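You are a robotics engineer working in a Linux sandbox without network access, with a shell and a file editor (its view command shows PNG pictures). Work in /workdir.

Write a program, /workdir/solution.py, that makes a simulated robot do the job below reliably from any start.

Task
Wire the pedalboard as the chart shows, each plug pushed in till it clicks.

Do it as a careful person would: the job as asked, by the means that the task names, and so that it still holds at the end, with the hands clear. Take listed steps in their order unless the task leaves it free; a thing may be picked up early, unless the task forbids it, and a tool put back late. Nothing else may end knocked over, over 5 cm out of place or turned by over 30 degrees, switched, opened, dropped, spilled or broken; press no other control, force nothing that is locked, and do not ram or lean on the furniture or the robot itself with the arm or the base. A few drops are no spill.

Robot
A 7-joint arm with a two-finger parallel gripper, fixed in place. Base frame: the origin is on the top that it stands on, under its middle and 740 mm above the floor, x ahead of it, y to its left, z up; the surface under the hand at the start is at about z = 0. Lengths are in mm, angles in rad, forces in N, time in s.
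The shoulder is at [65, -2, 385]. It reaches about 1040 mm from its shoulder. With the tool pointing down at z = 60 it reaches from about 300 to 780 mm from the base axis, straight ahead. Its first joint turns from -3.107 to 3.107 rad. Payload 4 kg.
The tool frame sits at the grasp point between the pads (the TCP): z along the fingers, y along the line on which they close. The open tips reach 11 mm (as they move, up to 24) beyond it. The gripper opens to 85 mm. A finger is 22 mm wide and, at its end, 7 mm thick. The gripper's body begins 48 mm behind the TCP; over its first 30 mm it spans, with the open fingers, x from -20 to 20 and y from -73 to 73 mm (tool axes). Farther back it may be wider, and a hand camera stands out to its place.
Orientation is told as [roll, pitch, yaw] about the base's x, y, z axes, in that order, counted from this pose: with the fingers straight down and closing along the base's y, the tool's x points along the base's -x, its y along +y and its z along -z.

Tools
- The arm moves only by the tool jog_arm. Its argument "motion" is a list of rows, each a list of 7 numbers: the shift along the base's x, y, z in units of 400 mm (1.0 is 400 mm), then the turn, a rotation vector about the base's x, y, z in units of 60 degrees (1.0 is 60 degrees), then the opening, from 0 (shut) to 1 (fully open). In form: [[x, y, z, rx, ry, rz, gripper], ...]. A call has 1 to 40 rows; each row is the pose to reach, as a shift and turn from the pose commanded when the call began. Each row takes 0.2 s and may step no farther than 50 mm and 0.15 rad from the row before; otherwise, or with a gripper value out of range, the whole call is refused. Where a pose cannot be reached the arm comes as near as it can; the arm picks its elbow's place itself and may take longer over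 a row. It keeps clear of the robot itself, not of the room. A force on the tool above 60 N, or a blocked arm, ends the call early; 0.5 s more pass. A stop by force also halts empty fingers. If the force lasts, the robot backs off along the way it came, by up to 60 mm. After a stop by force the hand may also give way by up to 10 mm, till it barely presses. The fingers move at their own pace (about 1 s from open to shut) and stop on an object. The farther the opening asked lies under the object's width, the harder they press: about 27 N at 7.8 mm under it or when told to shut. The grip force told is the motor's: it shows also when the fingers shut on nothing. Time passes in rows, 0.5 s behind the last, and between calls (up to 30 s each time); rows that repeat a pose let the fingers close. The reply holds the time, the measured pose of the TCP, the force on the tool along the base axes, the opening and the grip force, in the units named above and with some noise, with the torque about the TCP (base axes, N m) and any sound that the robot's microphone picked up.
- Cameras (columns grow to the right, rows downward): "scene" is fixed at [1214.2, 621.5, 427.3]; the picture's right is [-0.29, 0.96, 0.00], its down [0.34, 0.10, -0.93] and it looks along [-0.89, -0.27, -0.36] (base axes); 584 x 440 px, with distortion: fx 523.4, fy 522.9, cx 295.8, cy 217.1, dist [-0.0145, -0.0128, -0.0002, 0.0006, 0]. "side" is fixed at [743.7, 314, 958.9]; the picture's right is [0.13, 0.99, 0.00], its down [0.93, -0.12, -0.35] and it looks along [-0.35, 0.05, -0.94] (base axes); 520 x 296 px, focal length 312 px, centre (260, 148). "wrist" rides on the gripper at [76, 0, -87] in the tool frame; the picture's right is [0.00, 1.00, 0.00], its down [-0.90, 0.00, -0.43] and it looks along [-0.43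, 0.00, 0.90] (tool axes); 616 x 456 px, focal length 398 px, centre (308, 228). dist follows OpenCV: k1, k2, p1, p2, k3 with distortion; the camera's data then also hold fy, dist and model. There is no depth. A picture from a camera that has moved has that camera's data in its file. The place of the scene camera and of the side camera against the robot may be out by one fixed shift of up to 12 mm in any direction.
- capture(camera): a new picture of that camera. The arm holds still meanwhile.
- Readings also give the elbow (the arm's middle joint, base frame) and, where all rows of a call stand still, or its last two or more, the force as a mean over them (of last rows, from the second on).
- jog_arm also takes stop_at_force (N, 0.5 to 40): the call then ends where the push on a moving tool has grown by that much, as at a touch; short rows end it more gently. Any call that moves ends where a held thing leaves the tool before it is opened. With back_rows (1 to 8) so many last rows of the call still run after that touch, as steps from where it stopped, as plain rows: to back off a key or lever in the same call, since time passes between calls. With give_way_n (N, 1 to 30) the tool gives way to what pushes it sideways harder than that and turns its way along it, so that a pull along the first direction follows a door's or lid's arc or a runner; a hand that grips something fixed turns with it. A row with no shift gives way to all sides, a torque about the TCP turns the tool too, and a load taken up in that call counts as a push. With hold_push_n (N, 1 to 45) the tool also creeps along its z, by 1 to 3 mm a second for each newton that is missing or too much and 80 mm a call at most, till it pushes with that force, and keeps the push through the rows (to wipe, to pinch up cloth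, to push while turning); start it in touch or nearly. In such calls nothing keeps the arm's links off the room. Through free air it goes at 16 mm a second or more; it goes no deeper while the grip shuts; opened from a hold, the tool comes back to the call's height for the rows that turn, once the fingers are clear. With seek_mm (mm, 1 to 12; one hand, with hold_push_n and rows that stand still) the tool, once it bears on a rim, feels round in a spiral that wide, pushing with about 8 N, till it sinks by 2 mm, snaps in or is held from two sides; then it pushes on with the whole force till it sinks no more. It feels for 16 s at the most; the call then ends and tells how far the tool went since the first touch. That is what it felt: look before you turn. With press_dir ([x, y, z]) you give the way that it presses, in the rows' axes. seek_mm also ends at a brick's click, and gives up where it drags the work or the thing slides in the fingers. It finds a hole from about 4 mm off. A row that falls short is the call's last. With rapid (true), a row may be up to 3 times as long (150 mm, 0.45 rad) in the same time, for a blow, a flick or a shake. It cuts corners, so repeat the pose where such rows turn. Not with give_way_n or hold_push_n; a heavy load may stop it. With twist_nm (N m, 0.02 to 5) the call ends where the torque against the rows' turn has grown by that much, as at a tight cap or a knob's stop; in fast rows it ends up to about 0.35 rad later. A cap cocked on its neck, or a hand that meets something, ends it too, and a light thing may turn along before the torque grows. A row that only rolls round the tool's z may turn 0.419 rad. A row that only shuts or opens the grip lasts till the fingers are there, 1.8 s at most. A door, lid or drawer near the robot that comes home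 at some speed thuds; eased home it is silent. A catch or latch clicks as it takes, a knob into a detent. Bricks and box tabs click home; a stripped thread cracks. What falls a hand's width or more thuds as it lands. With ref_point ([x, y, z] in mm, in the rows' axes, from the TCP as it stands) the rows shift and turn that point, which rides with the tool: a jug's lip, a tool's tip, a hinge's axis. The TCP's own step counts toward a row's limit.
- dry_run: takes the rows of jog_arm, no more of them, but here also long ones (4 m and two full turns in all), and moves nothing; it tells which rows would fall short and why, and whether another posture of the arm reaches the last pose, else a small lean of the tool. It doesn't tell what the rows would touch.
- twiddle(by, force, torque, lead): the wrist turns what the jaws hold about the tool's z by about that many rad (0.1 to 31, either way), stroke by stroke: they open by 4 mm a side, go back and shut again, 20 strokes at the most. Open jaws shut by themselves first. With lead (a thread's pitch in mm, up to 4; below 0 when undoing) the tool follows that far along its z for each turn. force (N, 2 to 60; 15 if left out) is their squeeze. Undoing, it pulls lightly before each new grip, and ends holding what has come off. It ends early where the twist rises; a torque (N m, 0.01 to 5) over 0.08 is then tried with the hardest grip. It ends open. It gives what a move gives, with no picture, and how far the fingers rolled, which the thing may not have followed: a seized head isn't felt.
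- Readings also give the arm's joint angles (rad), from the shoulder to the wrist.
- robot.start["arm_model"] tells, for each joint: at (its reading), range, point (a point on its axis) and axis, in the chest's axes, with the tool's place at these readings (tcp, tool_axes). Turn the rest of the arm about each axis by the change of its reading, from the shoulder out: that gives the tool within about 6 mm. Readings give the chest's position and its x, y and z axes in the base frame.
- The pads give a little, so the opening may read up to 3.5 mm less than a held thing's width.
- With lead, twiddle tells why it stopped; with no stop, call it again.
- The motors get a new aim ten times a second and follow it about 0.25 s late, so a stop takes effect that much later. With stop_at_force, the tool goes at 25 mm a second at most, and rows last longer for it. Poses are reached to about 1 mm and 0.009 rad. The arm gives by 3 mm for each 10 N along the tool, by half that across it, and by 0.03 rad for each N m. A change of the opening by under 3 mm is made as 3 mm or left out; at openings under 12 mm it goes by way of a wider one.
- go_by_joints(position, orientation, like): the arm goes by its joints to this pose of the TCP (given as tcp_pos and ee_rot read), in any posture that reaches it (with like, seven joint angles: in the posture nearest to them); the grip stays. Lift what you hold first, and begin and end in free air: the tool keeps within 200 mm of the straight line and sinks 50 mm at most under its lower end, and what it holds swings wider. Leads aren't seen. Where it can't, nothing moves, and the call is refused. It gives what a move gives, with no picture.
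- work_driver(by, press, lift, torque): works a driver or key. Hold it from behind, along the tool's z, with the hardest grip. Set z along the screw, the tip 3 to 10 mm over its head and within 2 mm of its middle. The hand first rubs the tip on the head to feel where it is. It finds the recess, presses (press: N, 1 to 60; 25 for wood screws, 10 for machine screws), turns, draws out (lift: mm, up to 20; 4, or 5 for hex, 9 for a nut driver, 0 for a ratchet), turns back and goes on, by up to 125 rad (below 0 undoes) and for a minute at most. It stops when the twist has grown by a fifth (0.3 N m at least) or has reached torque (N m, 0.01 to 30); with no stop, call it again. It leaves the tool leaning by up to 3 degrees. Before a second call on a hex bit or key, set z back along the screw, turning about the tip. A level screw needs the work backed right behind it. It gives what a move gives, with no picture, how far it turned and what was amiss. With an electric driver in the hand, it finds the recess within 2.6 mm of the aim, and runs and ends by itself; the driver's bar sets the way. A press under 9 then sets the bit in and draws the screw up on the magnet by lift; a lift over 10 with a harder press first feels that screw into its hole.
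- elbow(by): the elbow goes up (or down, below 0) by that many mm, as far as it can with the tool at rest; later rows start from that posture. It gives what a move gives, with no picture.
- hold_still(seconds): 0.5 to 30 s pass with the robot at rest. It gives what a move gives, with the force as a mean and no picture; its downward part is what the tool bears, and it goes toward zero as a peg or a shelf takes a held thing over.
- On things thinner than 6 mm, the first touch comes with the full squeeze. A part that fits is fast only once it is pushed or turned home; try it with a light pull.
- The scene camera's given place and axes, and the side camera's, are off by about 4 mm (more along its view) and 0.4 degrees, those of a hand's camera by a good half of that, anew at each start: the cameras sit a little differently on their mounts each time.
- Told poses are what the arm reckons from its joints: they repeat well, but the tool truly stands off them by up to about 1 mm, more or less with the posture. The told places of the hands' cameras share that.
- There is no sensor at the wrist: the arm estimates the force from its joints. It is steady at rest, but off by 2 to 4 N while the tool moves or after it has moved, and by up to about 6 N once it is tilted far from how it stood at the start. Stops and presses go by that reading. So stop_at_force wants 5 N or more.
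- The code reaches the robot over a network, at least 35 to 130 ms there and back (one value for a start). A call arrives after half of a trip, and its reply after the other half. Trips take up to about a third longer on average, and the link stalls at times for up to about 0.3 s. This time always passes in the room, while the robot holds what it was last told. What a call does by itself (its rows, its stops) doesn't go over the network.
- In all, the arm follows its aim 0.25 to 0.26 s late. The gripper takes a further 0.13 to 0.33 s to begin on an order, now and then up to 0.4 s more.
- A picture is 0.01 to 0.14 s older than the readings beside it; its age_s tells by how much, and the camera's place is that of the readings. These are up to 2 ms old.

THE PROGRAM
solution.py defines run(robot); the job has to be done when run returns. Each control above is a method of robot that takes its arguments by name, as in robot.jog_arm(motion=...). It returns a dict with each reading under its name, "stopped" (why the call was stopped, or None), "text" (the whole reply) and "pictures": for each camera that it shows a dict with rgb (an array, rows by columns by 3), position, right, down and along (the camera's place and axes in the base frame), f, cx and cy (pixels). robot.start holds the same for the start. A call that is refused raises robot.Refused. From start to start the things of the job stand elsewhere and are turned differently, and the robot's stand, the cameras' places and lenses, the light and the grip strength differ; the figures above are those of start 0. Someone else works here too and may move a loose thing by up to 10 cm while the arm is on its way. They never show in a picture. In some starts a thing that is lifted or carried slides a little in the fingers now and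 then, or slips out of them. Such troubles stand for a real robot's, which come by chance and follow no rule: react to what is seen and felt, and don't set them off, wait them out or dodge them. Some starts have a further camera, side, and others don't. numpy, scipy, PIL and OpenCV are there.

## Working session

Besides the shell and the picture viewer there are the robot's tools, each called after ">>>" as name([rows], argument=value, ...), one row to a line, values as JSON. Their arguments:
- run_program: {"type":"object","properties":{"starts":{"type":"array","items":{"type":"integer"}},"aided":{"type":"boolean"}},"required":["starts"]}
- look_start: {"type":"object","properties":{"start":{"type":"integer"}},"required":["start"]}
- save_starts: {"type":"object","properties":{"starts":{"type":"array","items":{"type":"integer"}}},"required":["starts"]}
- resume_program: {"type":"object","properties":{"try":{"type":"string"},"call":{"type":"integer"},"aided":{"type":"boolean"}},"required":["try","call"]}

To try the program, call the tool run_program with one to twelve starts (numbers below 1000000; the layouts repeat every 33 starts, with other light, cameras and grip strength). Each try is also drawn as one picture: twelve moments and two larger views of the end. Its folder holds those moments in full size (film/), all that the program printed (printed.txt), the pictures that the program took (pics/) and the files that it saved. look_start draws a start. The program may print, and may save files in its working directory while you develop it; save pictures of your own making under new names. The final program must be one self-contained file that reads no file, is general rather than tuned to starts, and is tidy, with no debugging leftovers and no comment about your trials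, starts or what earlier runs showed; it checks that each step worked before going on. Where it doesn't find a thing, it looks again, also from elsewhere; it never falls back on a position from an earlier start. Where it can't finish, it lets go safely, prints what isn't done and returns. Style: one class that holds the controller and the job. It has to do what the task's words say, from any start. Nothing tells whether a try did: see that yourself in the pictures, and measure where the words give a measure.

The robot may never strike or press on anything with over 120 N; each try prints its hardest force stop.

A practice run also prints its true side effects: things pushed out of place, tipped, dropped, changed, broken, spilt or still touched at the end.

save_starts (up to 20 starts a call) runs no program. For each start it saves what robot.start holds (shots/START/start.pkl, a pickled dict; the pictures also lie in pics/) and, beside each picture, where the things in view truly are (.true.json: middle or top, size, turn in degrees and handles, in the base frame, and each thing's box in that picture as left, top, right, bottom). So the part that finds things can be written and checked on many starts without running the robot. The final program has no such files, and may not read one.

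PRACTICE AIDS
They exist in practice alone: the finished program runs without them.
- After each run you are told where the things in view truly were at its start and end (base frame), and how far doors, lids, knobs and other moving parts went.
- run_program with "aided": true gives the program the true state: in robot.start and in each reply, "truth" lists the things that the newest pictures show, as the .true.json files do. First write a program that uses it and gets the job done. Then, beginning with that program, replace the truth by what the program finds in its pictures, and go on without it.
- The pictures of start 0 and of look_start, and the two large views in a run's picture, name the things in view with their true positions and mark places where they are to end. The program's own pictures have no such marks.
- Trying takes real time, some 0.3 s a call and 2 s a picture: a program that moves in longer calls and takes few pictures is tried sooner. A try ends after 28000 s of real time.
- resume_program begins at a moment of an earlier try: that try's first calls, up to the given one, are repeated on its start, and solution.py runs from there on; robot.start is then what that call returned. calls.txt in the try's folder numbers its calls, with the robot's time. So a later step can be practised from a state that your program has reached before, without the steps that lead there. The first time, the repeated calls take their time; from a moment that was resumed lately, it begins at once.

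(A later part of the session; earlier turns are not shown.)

View /workdir/v/a.png

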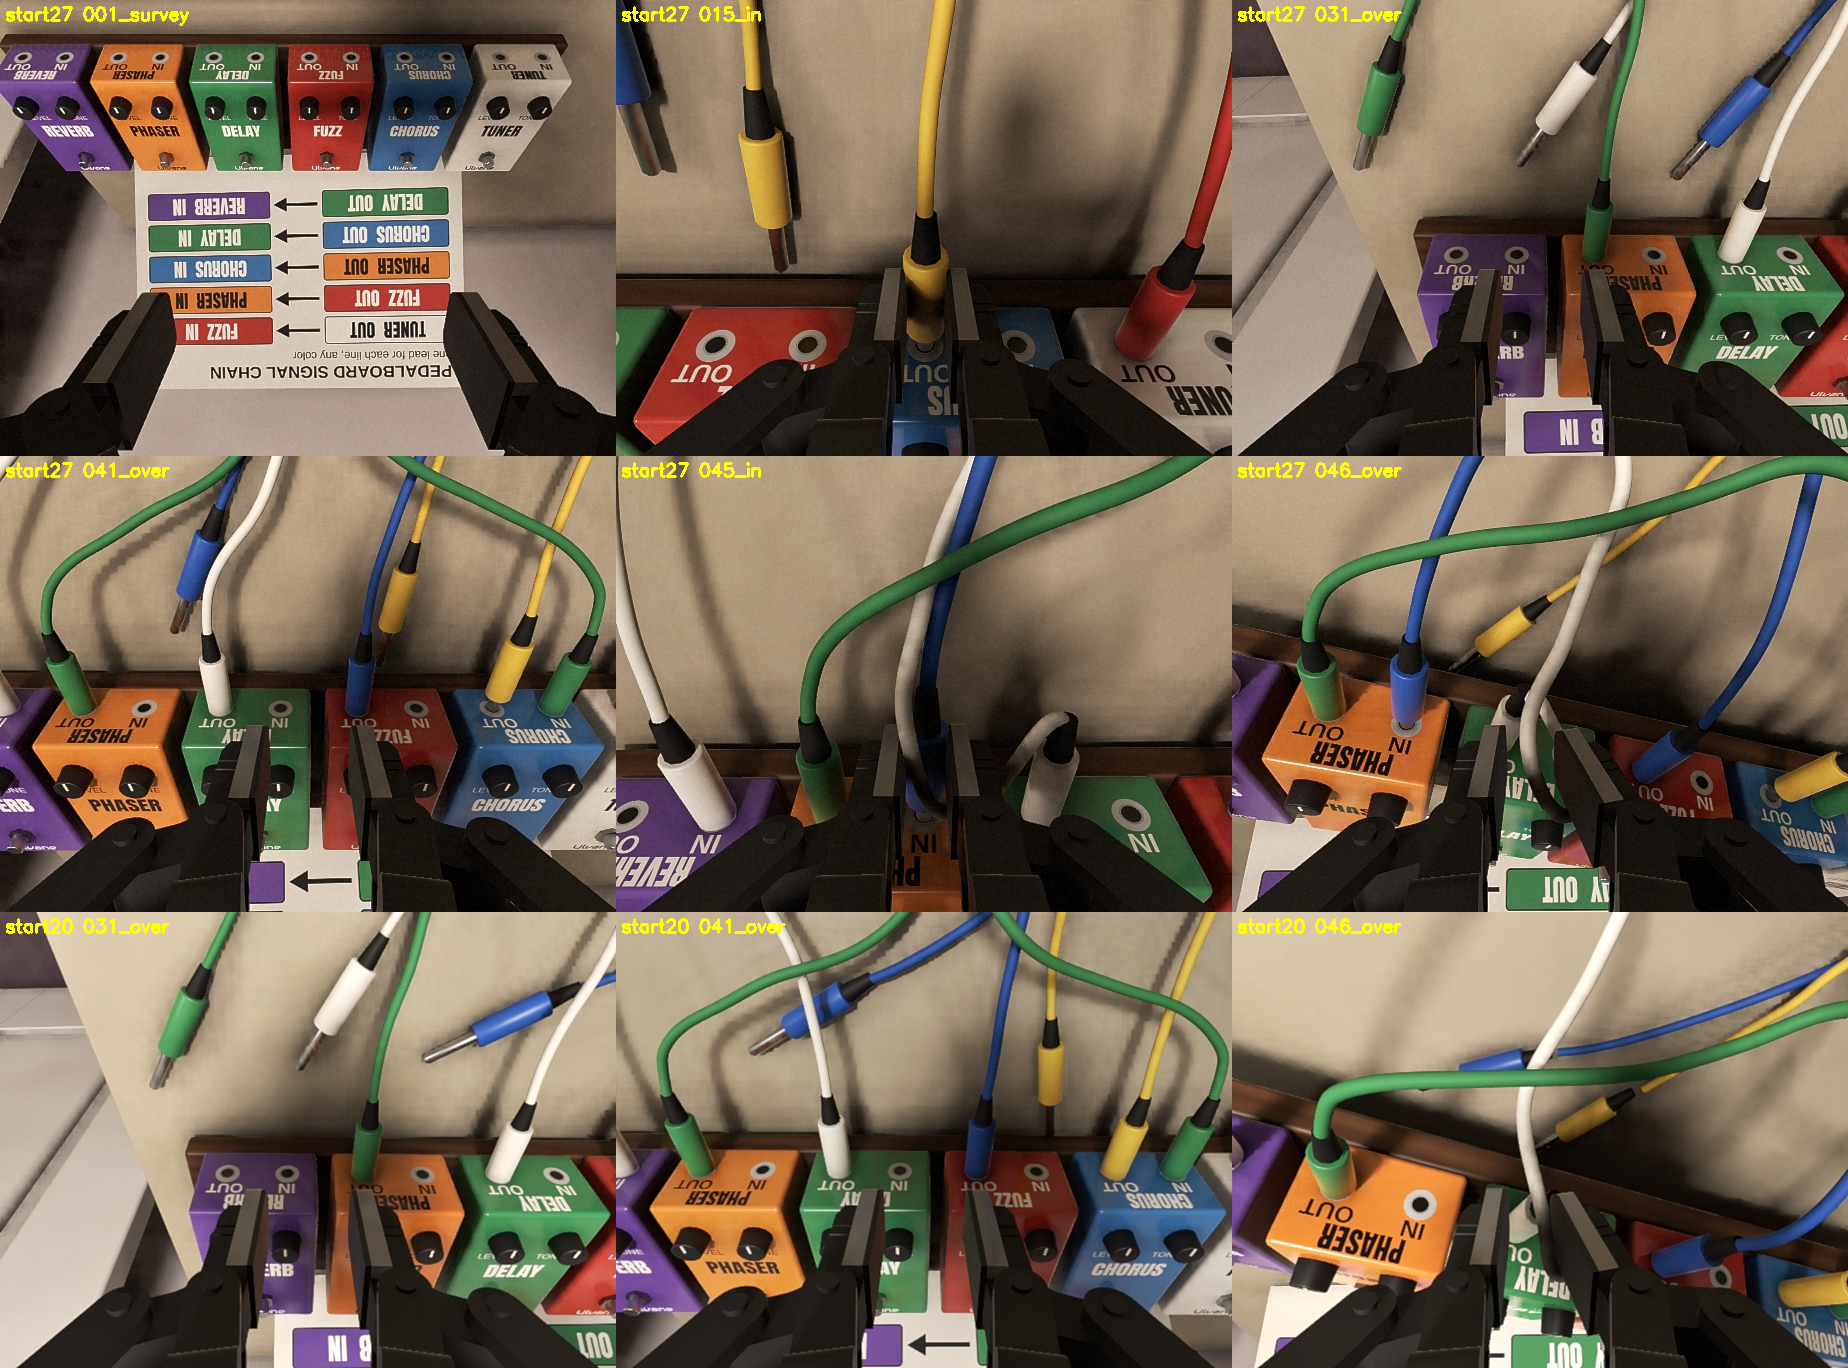

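```bash
cd /workdir && ls && ls runs && cat proto.py
```

```text
base.py
cam.py
geo.py
mont.py
pics
plog.py
proto.py
pv.py
runs
shots
solution.py
start0
t_coarse.py
v
003_start0
004_start0
005_start0
006_start0
007_start0
007_start20
007_start27
007_start8
008_start0
008_start20
008_start27
008_start8
import itertools, pickle, time
import cv2
import numpy as np
from scipy.optimize import least_squares
from scipy.spatial.transform import Rotation

UP = np.array([0., 0., 1.])
TOOL_DOWN = np.diag([-1., 1., -1.])
HUES={'red':(-14,12,.55),'orange':(18,38,.62),'green':(105,170,.33),'blue':(192,232,.38),'purple':(248,300,.3)}
SLOTS=(np.arange(6)-2.5)*82
JACKS=(SLOTS[:,None]+[-18,18]).ravel()
JACK_Z=44.
def turn(v): return Rotation.from_rotvec(v).as_matrix()
def rotvec(m): return Rotation.from_matrix(m).as_rotvec()
def wrap(a): return (a+np.pi)%(2*np.pi)-np.pi
def heading(a): return np.array([np.cos(a),np.sin(a),0.])

class P:
    def __init__(s,robot):
        s.robot=robot; s.reply=robot.start; s.aim=s.pose(); s.opening=85.; s.mount=np.zeros(6); s.sounds=[]; s.n=0; s.t0=time.time()
        s.shoulder=np.array(robot.start['chest position'])+robot.start['arm_model']['point'][0]; s.shoulder[2]=385
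    def pose(s):
        return np.array(s.reply['tcp_pos'],float), Rotation.from_euler('xyz',s.reply['ee_rot']).as_matrix()@TOOL_DOWN
    def note(s,r):
        if 'tcp_pos' in r: s.reply=r
        if r.get('heard'): s.sounds.append(r['heard']); print('   HEARD',r['heard'])
    def go(s,*legs,**options):
        path=[]; p,R=s.aim
        for leg in legs:
            q,S,opening,step=leg
            w=rotvec(S@R.T); n=int(max(1,np.ceil(np.linalg.norm(q-p)/step),np.ceil(np.linalg.norm(w)/.14)))
            path+=[(p+(q-p)*i/n,turn(w*i/n)@R,opening) for i in range(1,n+1)]
            p,R=q,S
        while path:
            p,R=s.aim; rows=[]
            while path and len(rows)<40 and np.linalg.norm(rotvec(path[0][1]@R.T))<2.8:
                q,S,s.opening=path.pop(0)
                rows.append([*map(float,(q-p)/400),*map(float,rotvec(S@R.T)/np.radians(60)),float(s.opening/85)])
            s.note(s.robot.jog_arm(motion=rows,**options)); l=s.reply
            m,M=s.pose()
            print('  jog',len(rows),options,'t',l['time_s'],'real %.0f'%(time.time()-s.t0),'at',(s.local(m).round(1) if hasattr(s,'board') else m),'err',(s.local(m)-s.local(q)).round(1) if hasattr(s,'board') else '',np.degrees(np.linalg.norm(rotvec(M@S.T))).round(1),'F',l['contact_force'],'w',l['grip_width'],l['grip_force'],'J',np.round(l['joint angles'],1).tolist(),(l['stopped'] or '')[:90], l['text'].split(']]')[-1][:150].replace('\n','|') if not l['stopped'] else '')
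            s.aim=(q,S)
            if l['stopped']:
                s.aim=s.pose(); return False
        return True
    def look(s,tag=''):
        r=s.robot.capture(camera='wrist'); s.note(r)
        v=dict(r['pictures']['wrist']); v['tool']=s.pose(); v['hand']=True; v['truth']=r.get('truth'); v['tag']=tag; v['width']=s.reply['grip_width']
        v['board']=getattr(s,'board',None); v['mount']=s.mount.copy()
        s.n+=1; pickle.dump(v,open(f'v{s.n:03d}_{tag}.pkl','wb'))
        return v
    def frame(s,v,mount=None):
        A=np.array([v['right'],v['down'],v['along']]); c=np.array(v['position'])
        if v.get('hand'):
            m=s.mount if mount is None else mount
            return c+m[:3]@A, turn(m[3:])@A
        return c,A
    def project(s,v,P,mount=None):
        c,A=s.frame(v,mount); d=(P-c)@A.T
        z=np.maximum(d[...,2],1.); x=d[...,0]/z; y=d[...,1]/z
        if 'dist' in v:
            k1,k2,p1,p2,k3=v['dist']; r=np.minimum(x*x+y*y,1.5); k=1+r*(k1+r*(k2+r*k3))
            x,y=x*k+2*p1*x*y+p2*(r+2*x*x),y*k+2*p2*x*y+p1*(r+2*y*y)
        return np.stack([v['cx']+v['f']*x,v['cy']+v.get('fy',v['f'])*y],-1)
    def world(s,P,board=None):
        x,y,a=s.board if board is None else board
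        return np.asarray(P,float)@turn(UP*a).T+[x,y,0]
    def local(s,P):
        x,y,a=s.board
        return (np.asarray(P,float)-[x,y,0])@turn(UP*a)
    def sample(s,v,img,P,mode=cv2.INTER_LINEAR):
        uv=s.project(v,P).astype(np.float32)
        return cv2.remap(img,uv[...,0],uv[...,1],mode)
    def classes(s,rgb):
        h,sat,v=cv2.split(cv2.cvtColor(rgb.astype(np.float32)/255,cv2.COLOR_RGB2HSV))
        L=np.zeros(h.shape,np.uint8); top=np.percentile(v,90)
        L[v<.4*top]=7; L[(sat<.25)&(v>.7*top)]=6
        for k,(a,b,m) in enumerate(HUES.values()):
            L[((h-a)%360<b-a)&(sat>m)&(v>(.45 if k<2 else .25)*top)]=k+1
        return L
    def coarse(s,c):
        L=s.classes(c['rgb'])
        def look(L,uv):
            x=np.rint(uv[...,0]).astype(int);y=np.rint(uv[...,1]).astype(int)
            ok=(x>=0)&(y>=0)&(x<L.shape[1])&(y<L.shape[0])
            return np.where(ok,L[y.clip(0,L.shape[0]-1),x.clip(0,L.shape[1]-1)],0)
        def score(poses,body,plank):
            S=np.array([[(q+a,b,z) for a,b,z in body+plank] for q in SLOTS],np.float32)
            co,si=np.cos(poses[:,2,None,None]),np.sin(poses[:,2,None,None])
            P=np.stack([poses[:,0,None,None]+co*S[...,0]-si*S[...,1],poses[:,1,None,None]+si*S[...,0]+co*S[...,1],np.broadcast_to(S[...,2],(len(poses),)+S.shape[:2])],-1)
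            l=look(L,s.project(c,P)); nb=len(body)
            share=np.stack([(l[...,:nb]==k).mean(-1) for k in range(1,7)],-1)
            return share.max(1).sum(-1)+.5*(l[...,nb:]==7).mean(-1).sum(-1),share
        g=np.stack(np.meshgrid(np.arange(-900,1000,14.),np.arange(-950,950,14.),[50.]),-1).reshape(-1,3)
        near=cv2.dilate(((L>0)&(L<6)).astype(np.uint8),np.ones((9,9),np.uint8))
        g=g[(look(near,s.project(c,g))>0)&(np.hypot(g[:,0],g[:,1])<1000)]
        yaws=np.radians(np.arange(0,360,4.))
        poses=np.column_stack([np.repeat(g[:,:2],len(yaws),0),np.tile(yaws,len(g))])
        to=c['position'][:2]-poses[:,:2]
        poses=poses[to[:,0]*np.sin(poses[:,2])-to[:,1]*np.cos(poses[:,2])>0]
        sc=np.concatenate([score(p,[(0,0,36),(0,40,74),(0,85,74)],[(0,0,14)])[0] for p in np.array_split(poses,len(poses)//20000+1)])
        body=[(a,0,z) for a in(-29,0,29) for z in(31,45)]+[(a,b,74) for a in(-28,28) for b in(6,45,75,108)]
        plank=[(a,0,z) for a in(-35,0,35) for z in(10,20)]
        best=poses[np.argsort(-sc)[:40]]
        steps=np.stack(np.meshgrid(*[[-1,0,1]]*3),-1).reshape(-1,3)
        for k in(8,5,3,2,1):
            cand=(best[:,None]+steps*k*np.array([1,1,.004])).reshape(-1,3)
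            sc,sh=score(cand,body,plank)
            best=cand.reshape(len(best),-1,3)[np.arange(len(best)),sc.reshape(len(best),-1).argmax(1)]
        sc,sh=score(best,body,plank); k=sc.argmax()
        return best[k],sc[k],sh[k].argmax(1)
    def rings(s,v,reach=25):
        k=2.; us=np.arange(-240-reach,240+reach,1/k); zs=np.arange(JACK_Z-12-reach,JACK_Z+12+reach,1/k)
        G=np.stack(np.broadcast_arrays(us[None],0.,zs[:,None]),-1)
        pale=np.log(s.sample(v,v['rgb'].min(-1).astype(np.float32),s.world(G),cv2.INTER_CUBIC).clip(0)+25)
        x,y=np.meshgrid(*[np.arange(-18,19)/k]*2); r=np.hypot(x,y); a=np.arctan2(y,x)
        mean=lambda m:cv2.filter2D(pale,-1,(m/m.sum()).astype(np.float32))
        band=np.clip(1.6-abs(r-5.5),0,1)
        ring=np.min([mean(band*(abs(wrap(a-b))<.45)) for b in np.arange(8)*np.pi/4],0)-mean(np.clip(3-r,0,1))
        fine=mean(band)-mean(np.clip(3.8-r,0,1))
        out=[]
        for i,j in zip(*np.nonzero((fine==cv2.dilate(fine,np.ones((13,13))))&(ring>.3))):
            if 0<i<len(zs)-1 and 0<j<len(us)-1:
                peak=lambda l,c,r:.5*(l-r)/(l-2*c+r-1e-9)/k
                out.append((us[j]+peak(*fine[i,j-1:j+2]),zs[i]+peak(*fine[i-1:i+2,j]),ring[i,j]))
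        return np.array(out).reshape(-1,3)
    def jacks(s,v,reach=25):
        R=s.rings(v,reach); best=(0,[],[])
        for (u,z,_),j,slope,scale in itertools.product(R,JACKS,np.linspace(-.05,.05,5)*reach/25,1+np.linspace(-.04,.04,5)*reach/25):
            if abs(u-j)>reach or abs(z-JACK_Z)>reach: continue
            d=np.hypot(R[:,0,None]-u-(JACKS-j)*scale,R[:,1,None]-z-(JACKS-j)*slope)
            hit=np.nonzero(d.min(0)<3.5)[0]; w=(R[d.argmin(0)[hit],2]*(1-d.min(0)[hit]/7)).sum()
            if w>best[0]: best=(w,hit,d.argmin(0)[hit])
        _,hit,idx=best
        if not len(hit): return np.zeros(0,int),np.zeros((0,2))
        return hit,s.project(v,s.world(np.column_stack([R[idx,0],0*idx,R[idx,1]])))
    def adjust(s,obs,calibrate):
        J=np.column_stack([JACKS,0*JACKS,JACK_Z+0*JACKS])
        def res(x):
            m=x[3:] if calibrate else s.mount
            r=[(s.project(v,s.world(J[h],x[:3]),m)-uv).ravel()/.6 for v,h,uv in obs]
            return np.concatenate(r+[(x[:3]-s.board)/[30,30,.1]]+([m/[2.5,2.5,2.5,.005,.005,.005]] if calibrate else []))
        f=least_squares(res,np.r_[s.board,s.mount] if calibrate else s.board,loss='soft_l1',x_scale='jac')
        s.board=f.x[:3]
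        if calibrate: s.mount=f.x[3:]
        return .6*np.sqrt(np.mean(f.fun**2))
    def attitude(s,p,yaw,pitch,far=712):
        d=heading(yaw); R=turn(np.cross(d,UP)*pitch)@turn(UP*yaw)@TOOL_DOWN
        for roll in sorted(np.radians(np.arange(-40,41.)),key=abs):
            S=turn(d*roll)@R
            if 262<np.linalg.norm(p-309.5*S[:,2]-s.shoulder)<far: return S
        return R
    def view_leg(s,u,n,z,pitch,yaw=0.,opening=85):
        p=s.world([u,n,z]); return p,s.attitude(p,s.board[2]+np.pi/2+np.radians(yaw),np.radians(pitch),690),opening,48
    def survey(s):
        s.board,sc,order=s.coarse(s.robot.start['pictures']['scene']); print('coarse',s.board,sc,order)
        p,R=s.aim; q=s.world([-40,-120,330])
        az=lambda p:np.arctan2(p[1],p[0]-60)
        spin=wrap(s.board[2]+np.pi/2-s.reply['ee_rot'][2])
        spin=min((spin+k*2*np.pi for k in(-1,0,1)),key=lambda a:abs(s.reply['joint angles'][6]+a-az(q)+az(p)))
        p=np.array([p[0],p[1],max(p[2],330)])
        s.go((p,R,85,48),*[(p+(q-p)*min(1,i/2),turn(UP*spin*i/4)@R,85,48) for i in(1,2,3,4)],s.view_leg(0,-120,312,35))
        v=s.look('survey'); s.board,sc,order=s.coarse(v); print('coarse',s.board,sc,order)
        obs=[(v,*s.jacks(v))]; print(obs[0][1],s.adjust(obs,False),s.board)
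        for a in((110,-75,190,5,25),(60,-110,130,40,-25),(-60,-110,130,40,25),(-110,-75,190,5,-25)):
            s.go(s.view_leg(*a)); v=s.look('calib'); obs.append((v,*s.jacks(v,12))); print(obs[-1][1],s.adjust(obs,True),s.board,s.mount.round(4))
    def tplugs(s,v,colour):
        out=[]
        for x in v['truth']:
            if x['name']==colour+' patch plug':
                d=heading(np.radians(x['yaw']+90)); d*=np.sign(d@heading(s.board[2]+np.pi/2)); out.append((np.array(x['centre'])-7*d,d)); 
        return sorted(out,key=lambda p:s.local(p[0])[0])
    def show(s,v):
        print('   TRUTH',' '.join(f"{x['name'][0]}({s.local(x['centre'])[0]:.0f},{s.local(x['centre'])[1]:.0f},{x['centre'][2]:.0f};{(x['yaw']-np.degrees(s.board[2])+180)%360-180:.0f},{x['tilt']})" for x in v['truth'] if 'plug' in x['name']))
    def transfer(s,colour,guess,side,jack,first):
        print('TRANSFER',colour,jack)
        pitch=np.radians(15)
        s.go(s.view_leg(guess-15,-70,150,15,opening=26)); v=s.look('over'); s.show(v)
        free=[p for p in s.tplugs(v,colour) if p[0][2]<35]
        if not free: print('none');return
        c,d=free[side]; yaw=np.arctan2(d[1],d[0]); back=3 if first else 7
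        g=c-back*d; R=s.attitude(g+20*UP,yaw,pitch)
        corners=np.array([(x,y,24.3) for x in(-11,11) for y in(-17,17)])@R.T
        k=(g[2]-6.5-corners[:,2].min()-g[2])/-R[2,2]
        tcp=g-k*R[:,2]
        print('   grasp depth',round(24.3-k,1),'roll',np.degrees(np.arcsin(R[2,1])).round())
        s.go((tcp+62*UP-8*d,R,26,48)); v=s.look('pre')
        s.go((tcp+10*UP,R,26,25),(tcp,R,26,5)); s.go((tcp,R,0,5)); v=s.look('held'); s.show(v)
        p,M=s.pose(); hold=M.T@(c-p); hold[1]=0; axis=M.T@d; axis[1]=0; axis/=np.linalg.norm(axis)
        n=heading(s.board[2]+np.pi/2)
        J=s.world([JACKS[jack],0,JACK_Z]); S=s.attitude(J-30*n+20*UP,s.board[2]+np.pi/2,pitch)
        at=lambda depth:J+(depth-49)*n-S@hold
        rise=40 if first else 68
        lc=s.local(c); out=max(0,lc[1]+65)
        a=tcp-out*n+4*UP; b=tcp-out*n+rise*UP
        e=at(-14); e2=e+(rise-37)*UP
        s.go((a,R,0,15),(b,R,0,30),(e2,S,0,40),(e,S,0,15),(at(-8),S,0,10)); v=s.look('front'); s.show(v)
        s.sounds=[]
        s.go((at(-8)+at(-8)-s.pose()[0],S,0,5)) if np.linalg.norm(at(-8)-s.pose()[0])>.9 else None
        off=s.aim[0]-at(-8)
        if not s.go((at(10)+off,S,0,4.5),stop_at_force=8): print('MISS'); s.look('miss')
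        s.go((at(41)+off,S,0,4.5),stop_at_force=19)
        if not s.sounds: s.go((s.aim[0]+14*n,S,0,2),stop_at_force=14)
        v=s.look('in'); s.show(v)
        p,M=s.pose()
        s.go((p,S,0,20),(p,S,24,20),(p,S,24,20),(p,S,24,20),(p,S,24,20),(p+25*UP-6*n,S,24,25),(p+50*UP-15*n,S,24,40))
    def job(s):
        s.survey()
        U={x['name']:0 for x in []}
        for colour,guess,side,jack in(('red',-200,-1,1),('yellow',-90,0,3),('blue',10,0,5),('white',110,0,7),('green',200,0,9)):
            s.transfer(colour,guess,side,jack,True)
        for colour,guess,jack in(('green',190,2),('white',105,10),('blue',23,8),('yellow',-59,6),('red',-220,4)):
            s.transfer(colour,guess,0,jack,False)
        s.go(s.view_leg(0,-100,300,15)); s.show(s.look('end'))
def run(robot):
    import contextlib
    with open('log.txt','w',buffering=1) as f, contextlib.redirect_stdout(f):
        np.set_printoptions(suppress=True); P(robot).job()
```

```bash
cd /workdir && cat geo.py mont.py cam.py plog.py pv.py
```

```text
import json,pickle,numpy as np
def truth(i):
    T={}
    for c in ('scene','wrist','side'):
        for x in json.load(open(f'shots/{i}/pics/000_{c}.true.json'))['things']:
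            T[(x['name'],tuple(x['centre']))]=x
    return list(T.values())
if __name__=='__main__':
  for i in range(33):
    s=pickle.load(open(f'shots/{i}/start.pkl','rb'))
    t=truth(i)
    b=[x for x in t if x['name']=='pedalboard']
    o=set(x['name'] for x in t if 'patch' not in x['name'] and x['name']!='pedalboard')
    j=np.array(s['arm_model']['point'][0][:2])
    P=[x for x in t if 'plug' in x['name']]
    r=[np.linalg.norm(np.array(x['centre'][:2])-j) for x in P]
    line=f"{i:2d} j1 {j} rmin {min(r):.0f} rmax {max(r):.0f} {o}"
    if b:
        b=b[0];a=np.radians(b['yaw']);u=np.array([np.cos(a),np.sin(a)]);n=np.array([-u[1],u[0]]);c=np.array(b['centre'][:2])
        line+=f" board {c} {b['yaw']} base in board {((j-c)@u).round()} {((j-c)@n).round()}\n      "
        line+=' '.join(f"({(np.array(x['centre'][:2])-c)@u:.0f},{(np.array(x['centre'][:2])-c)@n:.0f},{(x['yaw']-b['yaw']+90)%180-90:.0f})" for x in P)
    print(line)
import cv2, numpy as np, sys
def mont(ims, cols, out, labels=None, size=None):
    ims=[cv2.imread(i) if isinstance(i,str) else i for i in ims]
    if size is None: size=(max(i.shape[1] for i in ims), max(i.shape[0] for i in ims))
    rows=(len(ims)+cols-1)//cols
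    M=np.zeros((rows*size[1],cols*size[0],3),np.uint8)
    for k,i in enumerate(ims):
        if i.ndim==2: i=cv2.cvtColor(i,cv2.COLOR_GRAY2BGR)
        if i.shape[1]>size[0] or i.shape[0]>size[1]:
            s=min(size[0]/i.shape[1],size[1]/i.shape[0]); i=cv2.resize(i,None,fx=s,fy=s,interpolation=cv2.INTER_AREA)[:size[1],:size[0]]
        i=i.copy()
        if labels: cv2.putText(i,str(labels[k]),(5,20),0,0.6,(0,255,255),2)
        M[k//cols*size[1]:k//cols*size[1]+i.shape[0],k%cols*size[0]:k%cols*size[0]+i.shape[1]]=i
    cv2.imwrite(out,M)
import numpy as np, json, cv2
def load(f):
    c=json.load(open(f.replace('.png','.json'))); c={k:(np.array(v) if isinstance(v,list) else v) for k,v in c.items()}
    c['rgb']=cv2.imread(f)[...,::-1].copy(); return c
def ray(c,u,v):
    d=c['along']+c['right']*(u-c['cx'])/c['f']+c['down']*(v-c['cy'])/c['f']; return d/np.linalg.norm(d)
def proj(c,P):
    d=np.asarray(P,float)-c['position']; z=d@c['along']
    return np.stack([c['cx']+c['f']*(d@c['right'])/z,c['cy']+c['f']*(d@c['down'])/z],-1)
def tri(L):
    A=np.zeros((3,3));b=np.zeros(3)
    for c,u,v in L:
        d=ray(c,u,v);M=np.eye(3)-np.outer(d,d);A+=M;b+=M@c['position']
    return np.linalg.solve(A,b)
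def rect(c,o,a,b,w,h,s):
    X,Y=np.meshgrid(np.arange(int(w*s))/s,np.arange(int(h*s))/s)
    uv=proj(c,o+X[...,None]*a+Y[...,None]*b).astype(np.float32)
    return cv2.remap(c['rgb'],uv[...,0],uv[...,1],cv2.INTER_CUBIC)
import sys,re
for d in sys.argv[1:]:
    print('==',d); L=open(d+'/log.txt').read().split('TRANSFER ')
    print(L[0].strip().split('\n')[-1])
    for b in L[1:]:
        ls=b.strip().split('\n'); T=[l for l in ls if 'TRUTH' in l]; c=ls[0][0]
        own=lambda t:' '.join(x for x in t.split() if x.startswith(c+'('))
        ev=[]
        for l in ls:
            if 'depth' in l: ev.append(l.strip()[6:])
            if 'HEARD' in l or 'MISS' in l or l=='none': ev.append(l.split()[-1])
            m=re.search(r'err \[(.*?)\] (\S+) F \[(.*?)\] w (\S+)',l)
            if m:
                e=[float(x) for x in m[1].split()];F=sum(float(x)**2 for x in m[3].split(','))**.5
                if max(map(abs,e))>2.5 or F>6 or 'left the' in l: ev.append(f"[e{e} F{F:.0f} w{m[4]}{' LEFT' if 'left the' in l else ''}{' SHORT' if 'short' in l else ''}]")
        print(ls[0],'|',own(T[0]),'->',own(T[3]) if len(T)>3 else '','\n      ',' '.join(ev))
import sys,glob,pickle,cv2
from mont import mont
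def show(fs,cols=3,out='v/a.png',size=None):
    mont([pickle.load(open(f,'rb'))['rgb'][...,::-1] for f in fs],cols,out,[f.split('/')[-2][-7:]+' '+f.split('/')[-1][1:-4] for f in fs],size)
if __name__=='__main__':
    show([glob.glob(f'runs/{a.split(":")[0]}/v{int(k):03d}_*.pkl')[0] for a in sys.argv[1:] for k in a.split(':')[1].split(',')])
```

```bash
cd /workdir && python plog.py runs/008_start*; ls runs/008_start0; python pv.py 008_start0:1,6,7,8,9,10
```

```text
== runs/008_start0
[ 0  1  2  3  4  5  6 10] 0.21493635426210692 [358.22678772 514.74226605   0.79991268] [ 2.1597  1.221   1.466  -0.0005  0.0007  0.0039]
red 1 | r(-255,-64,7;-16,90) r(-210,-77,7;-16,90) -> r(-267,-48,7;11,90) r(-186,-12,44;0,90) 
       depth 3.8 roll 0.0 snap [e[0.8, -10.2, -0.4] F17 w14.3]
yellow 3 | y(-143,-76,7;-9,90) y(-96,-85,7;-9,90) -> y(-104,-12,44;0,91) y(-76,-40,7;3,90) 
       depth 3.8 roll -0.0 snap [e[0.6, -9.8, -0.4] F12 w14.3]
blue 5 | b(-37,-97,7;-16,90) b(9,-109,7;-16,90) -> b(-22,-13,44;0,91) b(43,-58,7;-12,90) 
       depth 3.8 roll 0.0 snap [e[0.8, -11.4, -0.5] F14 w14.3]
white 7 | w(54,-82,7;-2,90) w(101,-84,7;-2,90) -> w(60,-32,42;0,94) w(117,-62,7;-10,90) 
       depth 3.8 roll -0.0 [e[2.9, -0.4, 7.3] F12 w27.7] [e[2.7, -0.3, 6.8] F10 w13.2] [e[0.5, -14.4, 3.1] F1 w0.0 LEFT] [e[0.2, -5.9, 0.6] F3 w0.0 LEFT]
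green 9 | g(170,-120,7;29,90) g(211,-97,7;29,90) -> g(142,-25,43;0,91) g(223,-59,7;-15,90) 
       depth -2.5 roll -21.0 [e[1.8, -12.2, 5.6] F1 w0.0 LEFT]
green 2 | g(142,-25,43;0,91) g(223,-59,7;-15,90) -> g(142,-25,44;-1,91) g(-139,-14,44;1,91) 
       depth -0.4 roll -14.0 snap [e[1.3, -11.8, -0.4] F15 w14.3]
white 10 | w(60,-32,43;0,92) w(117,-61,7;-10,90) -> w(68,-40,7;-15,90) w(120,-59,7;-15,90) 
       depth 3.8 roll -0.0 [e[5.8, -2.9, 9.0] F12 w30.0] [e[6.8, -3.2, 11.6] F13 w12.9] [e[-3.0, -1.0, -1.6] F8 w3.9] [e[-5.2, -0.9, -3.5] F10 w3.9] [e[-5.5, -6.6, -4.2] F14 w3.9] [e[-7.5, -20.6, -5.5] F24 w3.9] [e[-1.1, -8.6, -1.5] F9 w3.9]
blue 8 | b(-13,2,44;4,91) b(54,-24,7;-14,90) -> b(-10,11,44;6,91) b(100,-4,44;-3,91) 
       depth 3.8 roll 0.0 [e[0.6, -18.3, -0.8] F17 w28.3] [e[1.6, -17.6, -1.4] F15 w28.3]
yellow 6 | y(-92,3,44;6,91) y(-66,-22,7;9,90) -> y(-92,5,44;6,91) y(25,-11,40;-1,95) 
       thud depth 3.8 roll -0.0 [e[3.0, -1.2, 2.3] F4 w25.2] [e[1.5, -12.9, -0.9] F13 w14.3] [e[1.3, -18.0, -1.8] F18 w14.3]
red 4 | r(-268,-47,7;16,90) r(-173,-5,44;7,91) -> r(-58,-20,45;-1,93) r(-173,-4,44;7,91) 
       depth 3.8 roll -0.0 [e[1.2, -21.3, -0.7] F2 w14.0] [e[-1.1, -13.6, 0.5] F3 w14.0]
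== runs/008_start20
[ 0  1  2  3  4  5  6  9 10] 0.37360185341218555 [500.0760416  115.81503471   6.25126766] [ 0.2068 -3.5753 -1.2919 -0.0008 -0.0012  0.0036]
red 1 | r(-236,-104,7;-8,90) r(-188,-111,7;-8,90) -> r(-267,-56,7;19,90) r(-187,-10,44;-0,90) 
       depth 3.2 roll 2.0 snap [e[-0.3, -8.4, -0.3] F4 w14.5]
yellow 3 | y(-108,-164,7;45,90) y(-67,-135,7;41,90) -> y(-105,-10,44;-0,89) y(-69,-38,7;10,90) 
       [e[0.1, -2.7, 0.5] F1 w26.9] depth 3.8 roll -0.0 [e[0.1, -2.7, 0.7] F1 w26.9] snap [e[-0.2, -11.3, 0.8] F17 w14.5]
blue 5 | b(16,-68,7;169,90) b(71,-89,8;135,92) -> b(-23,-11,44;180,90) b(70,-78,7;122,90) 
       depth 3.8 roll -0.0 snap [e[0.1, -10.8, 1.0] F14 w14.5] [e[0.4, -2.6, 1.0] F1 w23.9]
white 7 | w(97,-107,7;-2,90) w(145,-108,7;-2,90) -> w(59,-11,44;-0,90) w(160,-89,7;-28,90) 
       depth 3.8 roll 0.0 snap [e[0.0, -12.5, 0.2] F16 w14.5]
green 9 | g(186,-90,7;1,90) g(233,-88,7;2,90) -> g(141,-11,44;-0,90) g(248,-72,7;-31,90) 
       [e[0.9, -2.7, 0.1] F1 w26.9] depth 3.8 roll -0.0 [e[0.3, -2.9, 0.4] F1 w14.1] snap [e[0.1, -12.4, 0.5] F12 w14.5]
green 2 | g(141,-11,44;-0,90) g(247,-72,7;-31,90) -> g(140,-11,44;-1,90) g(-141,-10,44;-0,90) 
       [e[0.3, -3.1, 0.2] F1 w26.9] depth 3.8 roll 0.0 [e[0.3, -2.7, -0.0] F1 w26.9] snap [e[1.0, -11.9, 0.5] F3 w14.5]
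white 10 | w(59,-11,44;-0,90) w(166,-85,7;-46,90) -> w(58,-11,44;-0,90) w(187,-12,44;-0,90) 
       depth 3.8 roll -0.0 snap [e[-0.1, -10.0, 1.1] F12 w14.1]
blue 8 | b(-23,-11,44;180,90) b(71,-79,7;120,90) -> b(5,18,44;-173,91) b(93,-32,7;121,90) 
       depth 3.8 roll 0.0 [e[2.0, -0.1, 5.8] F12 w14.1] [e[2.8, -2.8, 2.6] F6 w3.1] [e[1.7, -8.2, 1.0] F11 w3.1] [e[2.9, -11.7, 0.2] F15 w3.1] [e[3.5, -13.3, -0.6] F17 w3.1] [e[-1.5, 4.4, -7.3] F15 w23.9]
yellow 6 | y(-214,33,96;-18,68) y(-99,-14,8;-51,87) -> y(-141,6,44;6,91) y(-110,-16,9;-68,82) 
       [e[3.4, -1.7, -2.3] F15 w24.4] depth 3.8 roll 0.0 [e[13.7, -27.5, 0.4] F30 w26.0] [e[5.5, -16.4, 9.8] F37 w26.0] [e[6.4, -17.2, 9.6] F38 w24.4] [e[-1.8, -9.7, -2.1] F4 w24.4] MISS [e[4.8, -5.6, -0.1] F14 w24.4] [e[4.0, -6.1, -0.3] F15 w24.4]
red 4 | r(-369,34,7;18,90) r(-224,-1,47;6,89) -> r(-369,34,7;18,90) r(-224,-1,47;6,89) 
       depth -4.0 roll 26.0 [e[3.9, -4.5, 58.0] F2 w27.3] [e[3.9, -4.6, 58.0] F2 w0.0] [e[3.7, -4.4, 58.4] F1 w0.0] [e[3.5, -4.8, 58.8] F2 w0.0] [e[3.9, -4.2, 58.4] F2 w0.0] [e[3.4, -4.3, 58.0] F1 w0.0] [e[3.8, -4.2, 58.5] F1 w0.0] [e[3.6, -4.4, 58.3] F2 w23.9] [e[2.9, -4.4, 58.5] F2 w85.3]
== runs/008_start27
[ 0  1  2  3  4  5  6  9 10] 0.3505959606277123 [497.4477095  118.74365679   6.24243991] [-0.3096 -1.785  -2.6583  0.0007 -0.0025 -0.0017]
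red 1 | r(-248,-90,7;-20,90) r(-202,-106,7;-20,90) -> r(-271,-61,7;19,90) r(-187,-11,44;-1,90) 
       depth 0.8 roll 10.0 snap [e[0.0, -9.4, -0.6] F1 w14.4]
yellow 3 | y(-140,-126,7;2,90) y(-92,-124,7;2,90) -> y(-105,-22,43;-1,91) y(-45,-47,7;-7,90) 
       depth 3.8 roll 0.0 [e[1.3, -21.6, 3.1] F5 w14.4] [e[-0.2, -14.0, 0.1] F5 w14.4]
blue 5 | b(-9,-97,7;-8,90) b(38,-104,7;-8,90) -> b(-23,-13,44;0,89) b(70,-68,7;-28,90) 
       depth 3.8 roll 0.0 [e[-1.5, 0.2, -3.2] F2 w26.8] [e[1.0, -0.2, -0.5] F8 w14.4] snap [e[-0.9, -10.7, -2.2] F18 w14.4]
white 7 | w(93,-127,7;14,90) w(139,-115,7;14,90) -> w(59,-12,44;-1,90) w(164,-75,7;-33,90) 
       depth 3.8 roll 0.0 [e[-1.4, -0.2, -2.8] F3 w26.8] [e[0.2, 0.2, -0.6] F8 w14.4] [e[-1.2, 0.5, -3.2] F4 w14.4] [e[-1.1, 0.5, -2.6] F3 w14.4] snap [e[-0.8, -11.3, -2.7] F18 w14.4]
green 9 | g(210,-76,7;-4,90) g(258,-78,7;-4,90) -> g(141,-13,44;-1,90) g(264,-75,7;-29,90) 
       depth 3.8 roll -0.0 [e[-0.6, 0.4, -2.6] F2 w26.8] [e[-1.2, -0.0, -2.8] F1 w14.4] snap [e[-0.8, -11.8, -2.5] F17 w14.4]
green 2 | g(141,-13,44;-1,90) g(264,-74,7;-29,90) -> g(141,-13,44;-1,90) g(-140,-11,44;0,90) 
       [e[-1.0, 0.4, -2.7] F3 w26.8] depth 3.8 roll -0.0 [e[-0.6, 0.5, -2.9] F1 w14.0] snap [e[-0.6, -10.5, -2.6] F3 w14.0]
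white 10 | w(59,-12,44;-1,90) w(165,-76,7;-44,90) -> w(59,-12,44;-1,90) w(187,-13,44;-1,89) 
       depth 3.8 roll 0.0 snap [e[0.3, -12.3, 0.5] F17 w14.4]
blue 8 | b(-23,-12,44;-1,90) b(70,-68,7;-28,90) -> b(-22,-11,44;0,90) b(106,-23,44;-2,89) 
       depth 3.8 roll 0.0 [e[0.0, 0.1, 4.1] F4 w14.0] [e[-0.0, -0.3, 3.9] F4 w14.0] [e[0.1, -4.0, 4.1] F8 w14.0] [e[0.1, -21.7, 4.5] F8 w14.4] [e[-0.2, -15.1, -0.3] F10 w14.4] [e[-4.6, -0.6, -6.8] F14 w24.8]
yellow 6 | y(-212,12,83;-17,75) y(-43,-31,7;-50,90) -> y(-157,4,44;-1,91) y(-62,-39,7;-31,90) 
       [e[3.4, -0.6, -2.6] F15 w26.8] depth 3.8 roll 0.0 [e[1.7, -3.1, -0.3] F9 w26.8] [e[4.4, 1.2, 40.6] F10 w29.2] [e[0.8, -9.7, 39.1] F20 w3.2] [e[-1.9, -5.8, -7.5] F2 w3.2] [e[-2.5, -5.7, -8.8] F2 w3.2] [e[-4.3, -7.5, -10.8] F7 w3.2] [e[-3.1, -11.0, -11.5] F9 w3.2] [e[-2.7, -12.6, -11.8] F12 w3.2] [e[-2.8, -4.7, -7.3] F2 w24.0]
red 4 | r(-363,79,7;3,90) r(-238,16,44;-2,91) -> r(-363,79,7;3,90) r(-238,16,44;-2,91) 
       [e[-3.0, -5.6, -7.7] F3 w27.2] depth -4.4 roll 27.0 [e[1.3, -10.2, -5.6] F2 w27.2] [e[0.3, -15.7, 36.7] F13 w26.0] [e[1.5, -14.8, 30.5] F2 w0.0] [e[-284.9, 76.1, -34.6] F3 w0.0] [e[-285.3, 76.5, -34.8] F1 w0.0] [e[-285.4, 76.5, -34.8] F3 w0.0] [e[-285.4, 77.1, -34.8] F3 w0.0] [e[-285.2, 76.5, -34.1] F2 w0.0] [e[-285.5, 76.5, -34.6] F3 w0.0] [e[-285.1, 76.7, -34.7] F4 w24.0] [e[-285.3, 76.5, -34.3] F3 w85.2]
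== runs/008_start8
[ 0  1  2  3  4  5  6 10] 0.26864232448710773 [637.7617371  162.00668483   0.03691914] [-1.3336 -2.1666  5.9451 -0.0003  0.0006 -0.0006]
red 1 | r(-214,-159,7;42,90) r(-177,-130,7;34,90) -> r(-302,-108,7;47,90) r(-188,-11,44;-0,89) 
       depth 3.8 roll -0.0 snap [e[-1.4, -10.1, 0.2] F18 w14.5]
yellow 3 | y(-81,-83,7;-175,90) y(-29,-92,8;154,92) -> y(-106,-11,44;-179,90) y(-18,-63,7;118,90) 
       depth 3.8 roll -0.0 snap [e[-1.0, -9.7, -0.0] F16 w14.5]
blue 5 | b(-1,-104,7;1,90) b(47,-103,7;1,90) -> b(-24,-11,44;-0,89) b(76,-71,7;-29,90) 
       depth 3.8 roll 0.0 snap [e[-1.2, -9.5, -0.2] F15 w14.5]
white 7 | w(104,-99,7;-6,90) w(151,-105,7;-6,90) -> w(58,-11,44;-0,90) w(172,-85,7;-38,90) 
       depth 3.8 roll 0.0 snap [e[-1.2, -9.4, -0.1] F13 w14.5]
green 9 | g(221,-102,7;5,90) g(269,-98,7;5,90) -> g(140,-22,43;1,91) g(277,-87,7;-34,90) 
       depth -2.8 roll -22.0 [e[1.4, -17.1, 5.2] F4 w0.0] [e[1.0, -3.0, 0.3] F8 w0.0] [e[-1.7, 0.4, -5.2] F1 w23.9]
green 2 | g(140,-22,43;-0,91) g(277,-87,7;-34,90) -> g(130,-11,44;-7,90) g(-141,1,48;-1,84) 
       [e[-1.8, 0.5, -5.5] F2 w26.9] depth -3.7 roll -25.0 [e[-1.9, -0.3, -5.6] F2 w26.9] [e[-0.5, 0.6, -2.9] F3 w14.5] [e[-1.7, 0.2, -5.3] F1 w14.5] [e[-1.4, -0.0, -5.6] F1 w14.5] [e[-0.8, -9.4, -5.1] F2 w14.1] MISS [e[-0.2, -9.1, 0.2] F13 w14.5] [e[-0.4, -9.7, -0.1] F15 w14.5]
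white 10 | w(50,10,44;-6,90) w(175,-84,7;-45,90) -> w(58,34,44;-1,90) w(189,-1,46;-0,92) 
       depth 3.8 roll -0.0 [e[0.9, -10.3, 0.2] F11 w14.1] [e[2.2, -13.5, 1.2] F1 w14.1]
blue 8 | b(-24,36,44;-2,90) b(88,-63,7;-45,90) -> b(-24,36,44;-1,90) b(104,4,44;-0,89) 
       depth 3.8 roll -0.0 [e[-0.6, -3.4, -1.2] F4 w14.1] [e[-0.5, -11.1, 0.2] F12 w14.1] [e[-1.7, -3.9, -7.9] F12 w24.4]
yellow 6 | y(-106,38,44;179,91) y(19,-15,7;120,90) -> y(-106,38,44;179,91) y(23,11,44;-179,90) 
       depth 3.8 roll 0.0 [e[2.0, -1.4, 3.1] F5 w27.3]
red 4 | r(-332,-98,7;62,90) r(-188,40,44;-1,90) -> r(-59,13,44;-0,90) r(-188,40,44;-1,90) 
       depth 3.8 roll 0.0
calls.txt
film
film.png
log.txt
pics
printed.txt
solution.py
v001_survey.pkl
v002_calib.pkl
v003_calib.pkl
v004_calib.pkl
v005_calib.pkl
v006_over.pkl
v007_pre.pkl
v008_held.pkl
v009_front.pkl
v010_in.pkl
v011_over.pkl
v012_pre.pkl
v013_held.pkl
v014_front.pkl
v015_in.pkl
v016_over.pkl
v017_pre.pkl
v018_held.pkl
v019_front.pkl
v020_in.pkl
v021_over.pkl
v022_pre.pkl
v023_held.pkl
v024_front.pkl
v025_in.pkl
v026_over.pkl
v027_pre.pkl
v028_held.pkl
v029_front.pkl
v030_in.pkl
v031_over.pkl
v032_pre.pkl
v033_held.pkl
v034_front.pkl
v035_in.pkl
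v036_over.pkl
v037_pre.pkl
v038_held.pkl
v039_front.pkl
v040_in.pkl
v041_over.pkl
v042_pre.pkl
v043_held.pkl
v044_front.pkl
v045_in.pkl
v046_over.pkl
v047_pre.pkl
v048_held.pkl
v049_front.pkl
v050_in.pkl
v051_over.pkl
v052_pre.pkl
v053_held.pkl
v054_front.pkl
v055_in.pkl
v056_end.pkl
```

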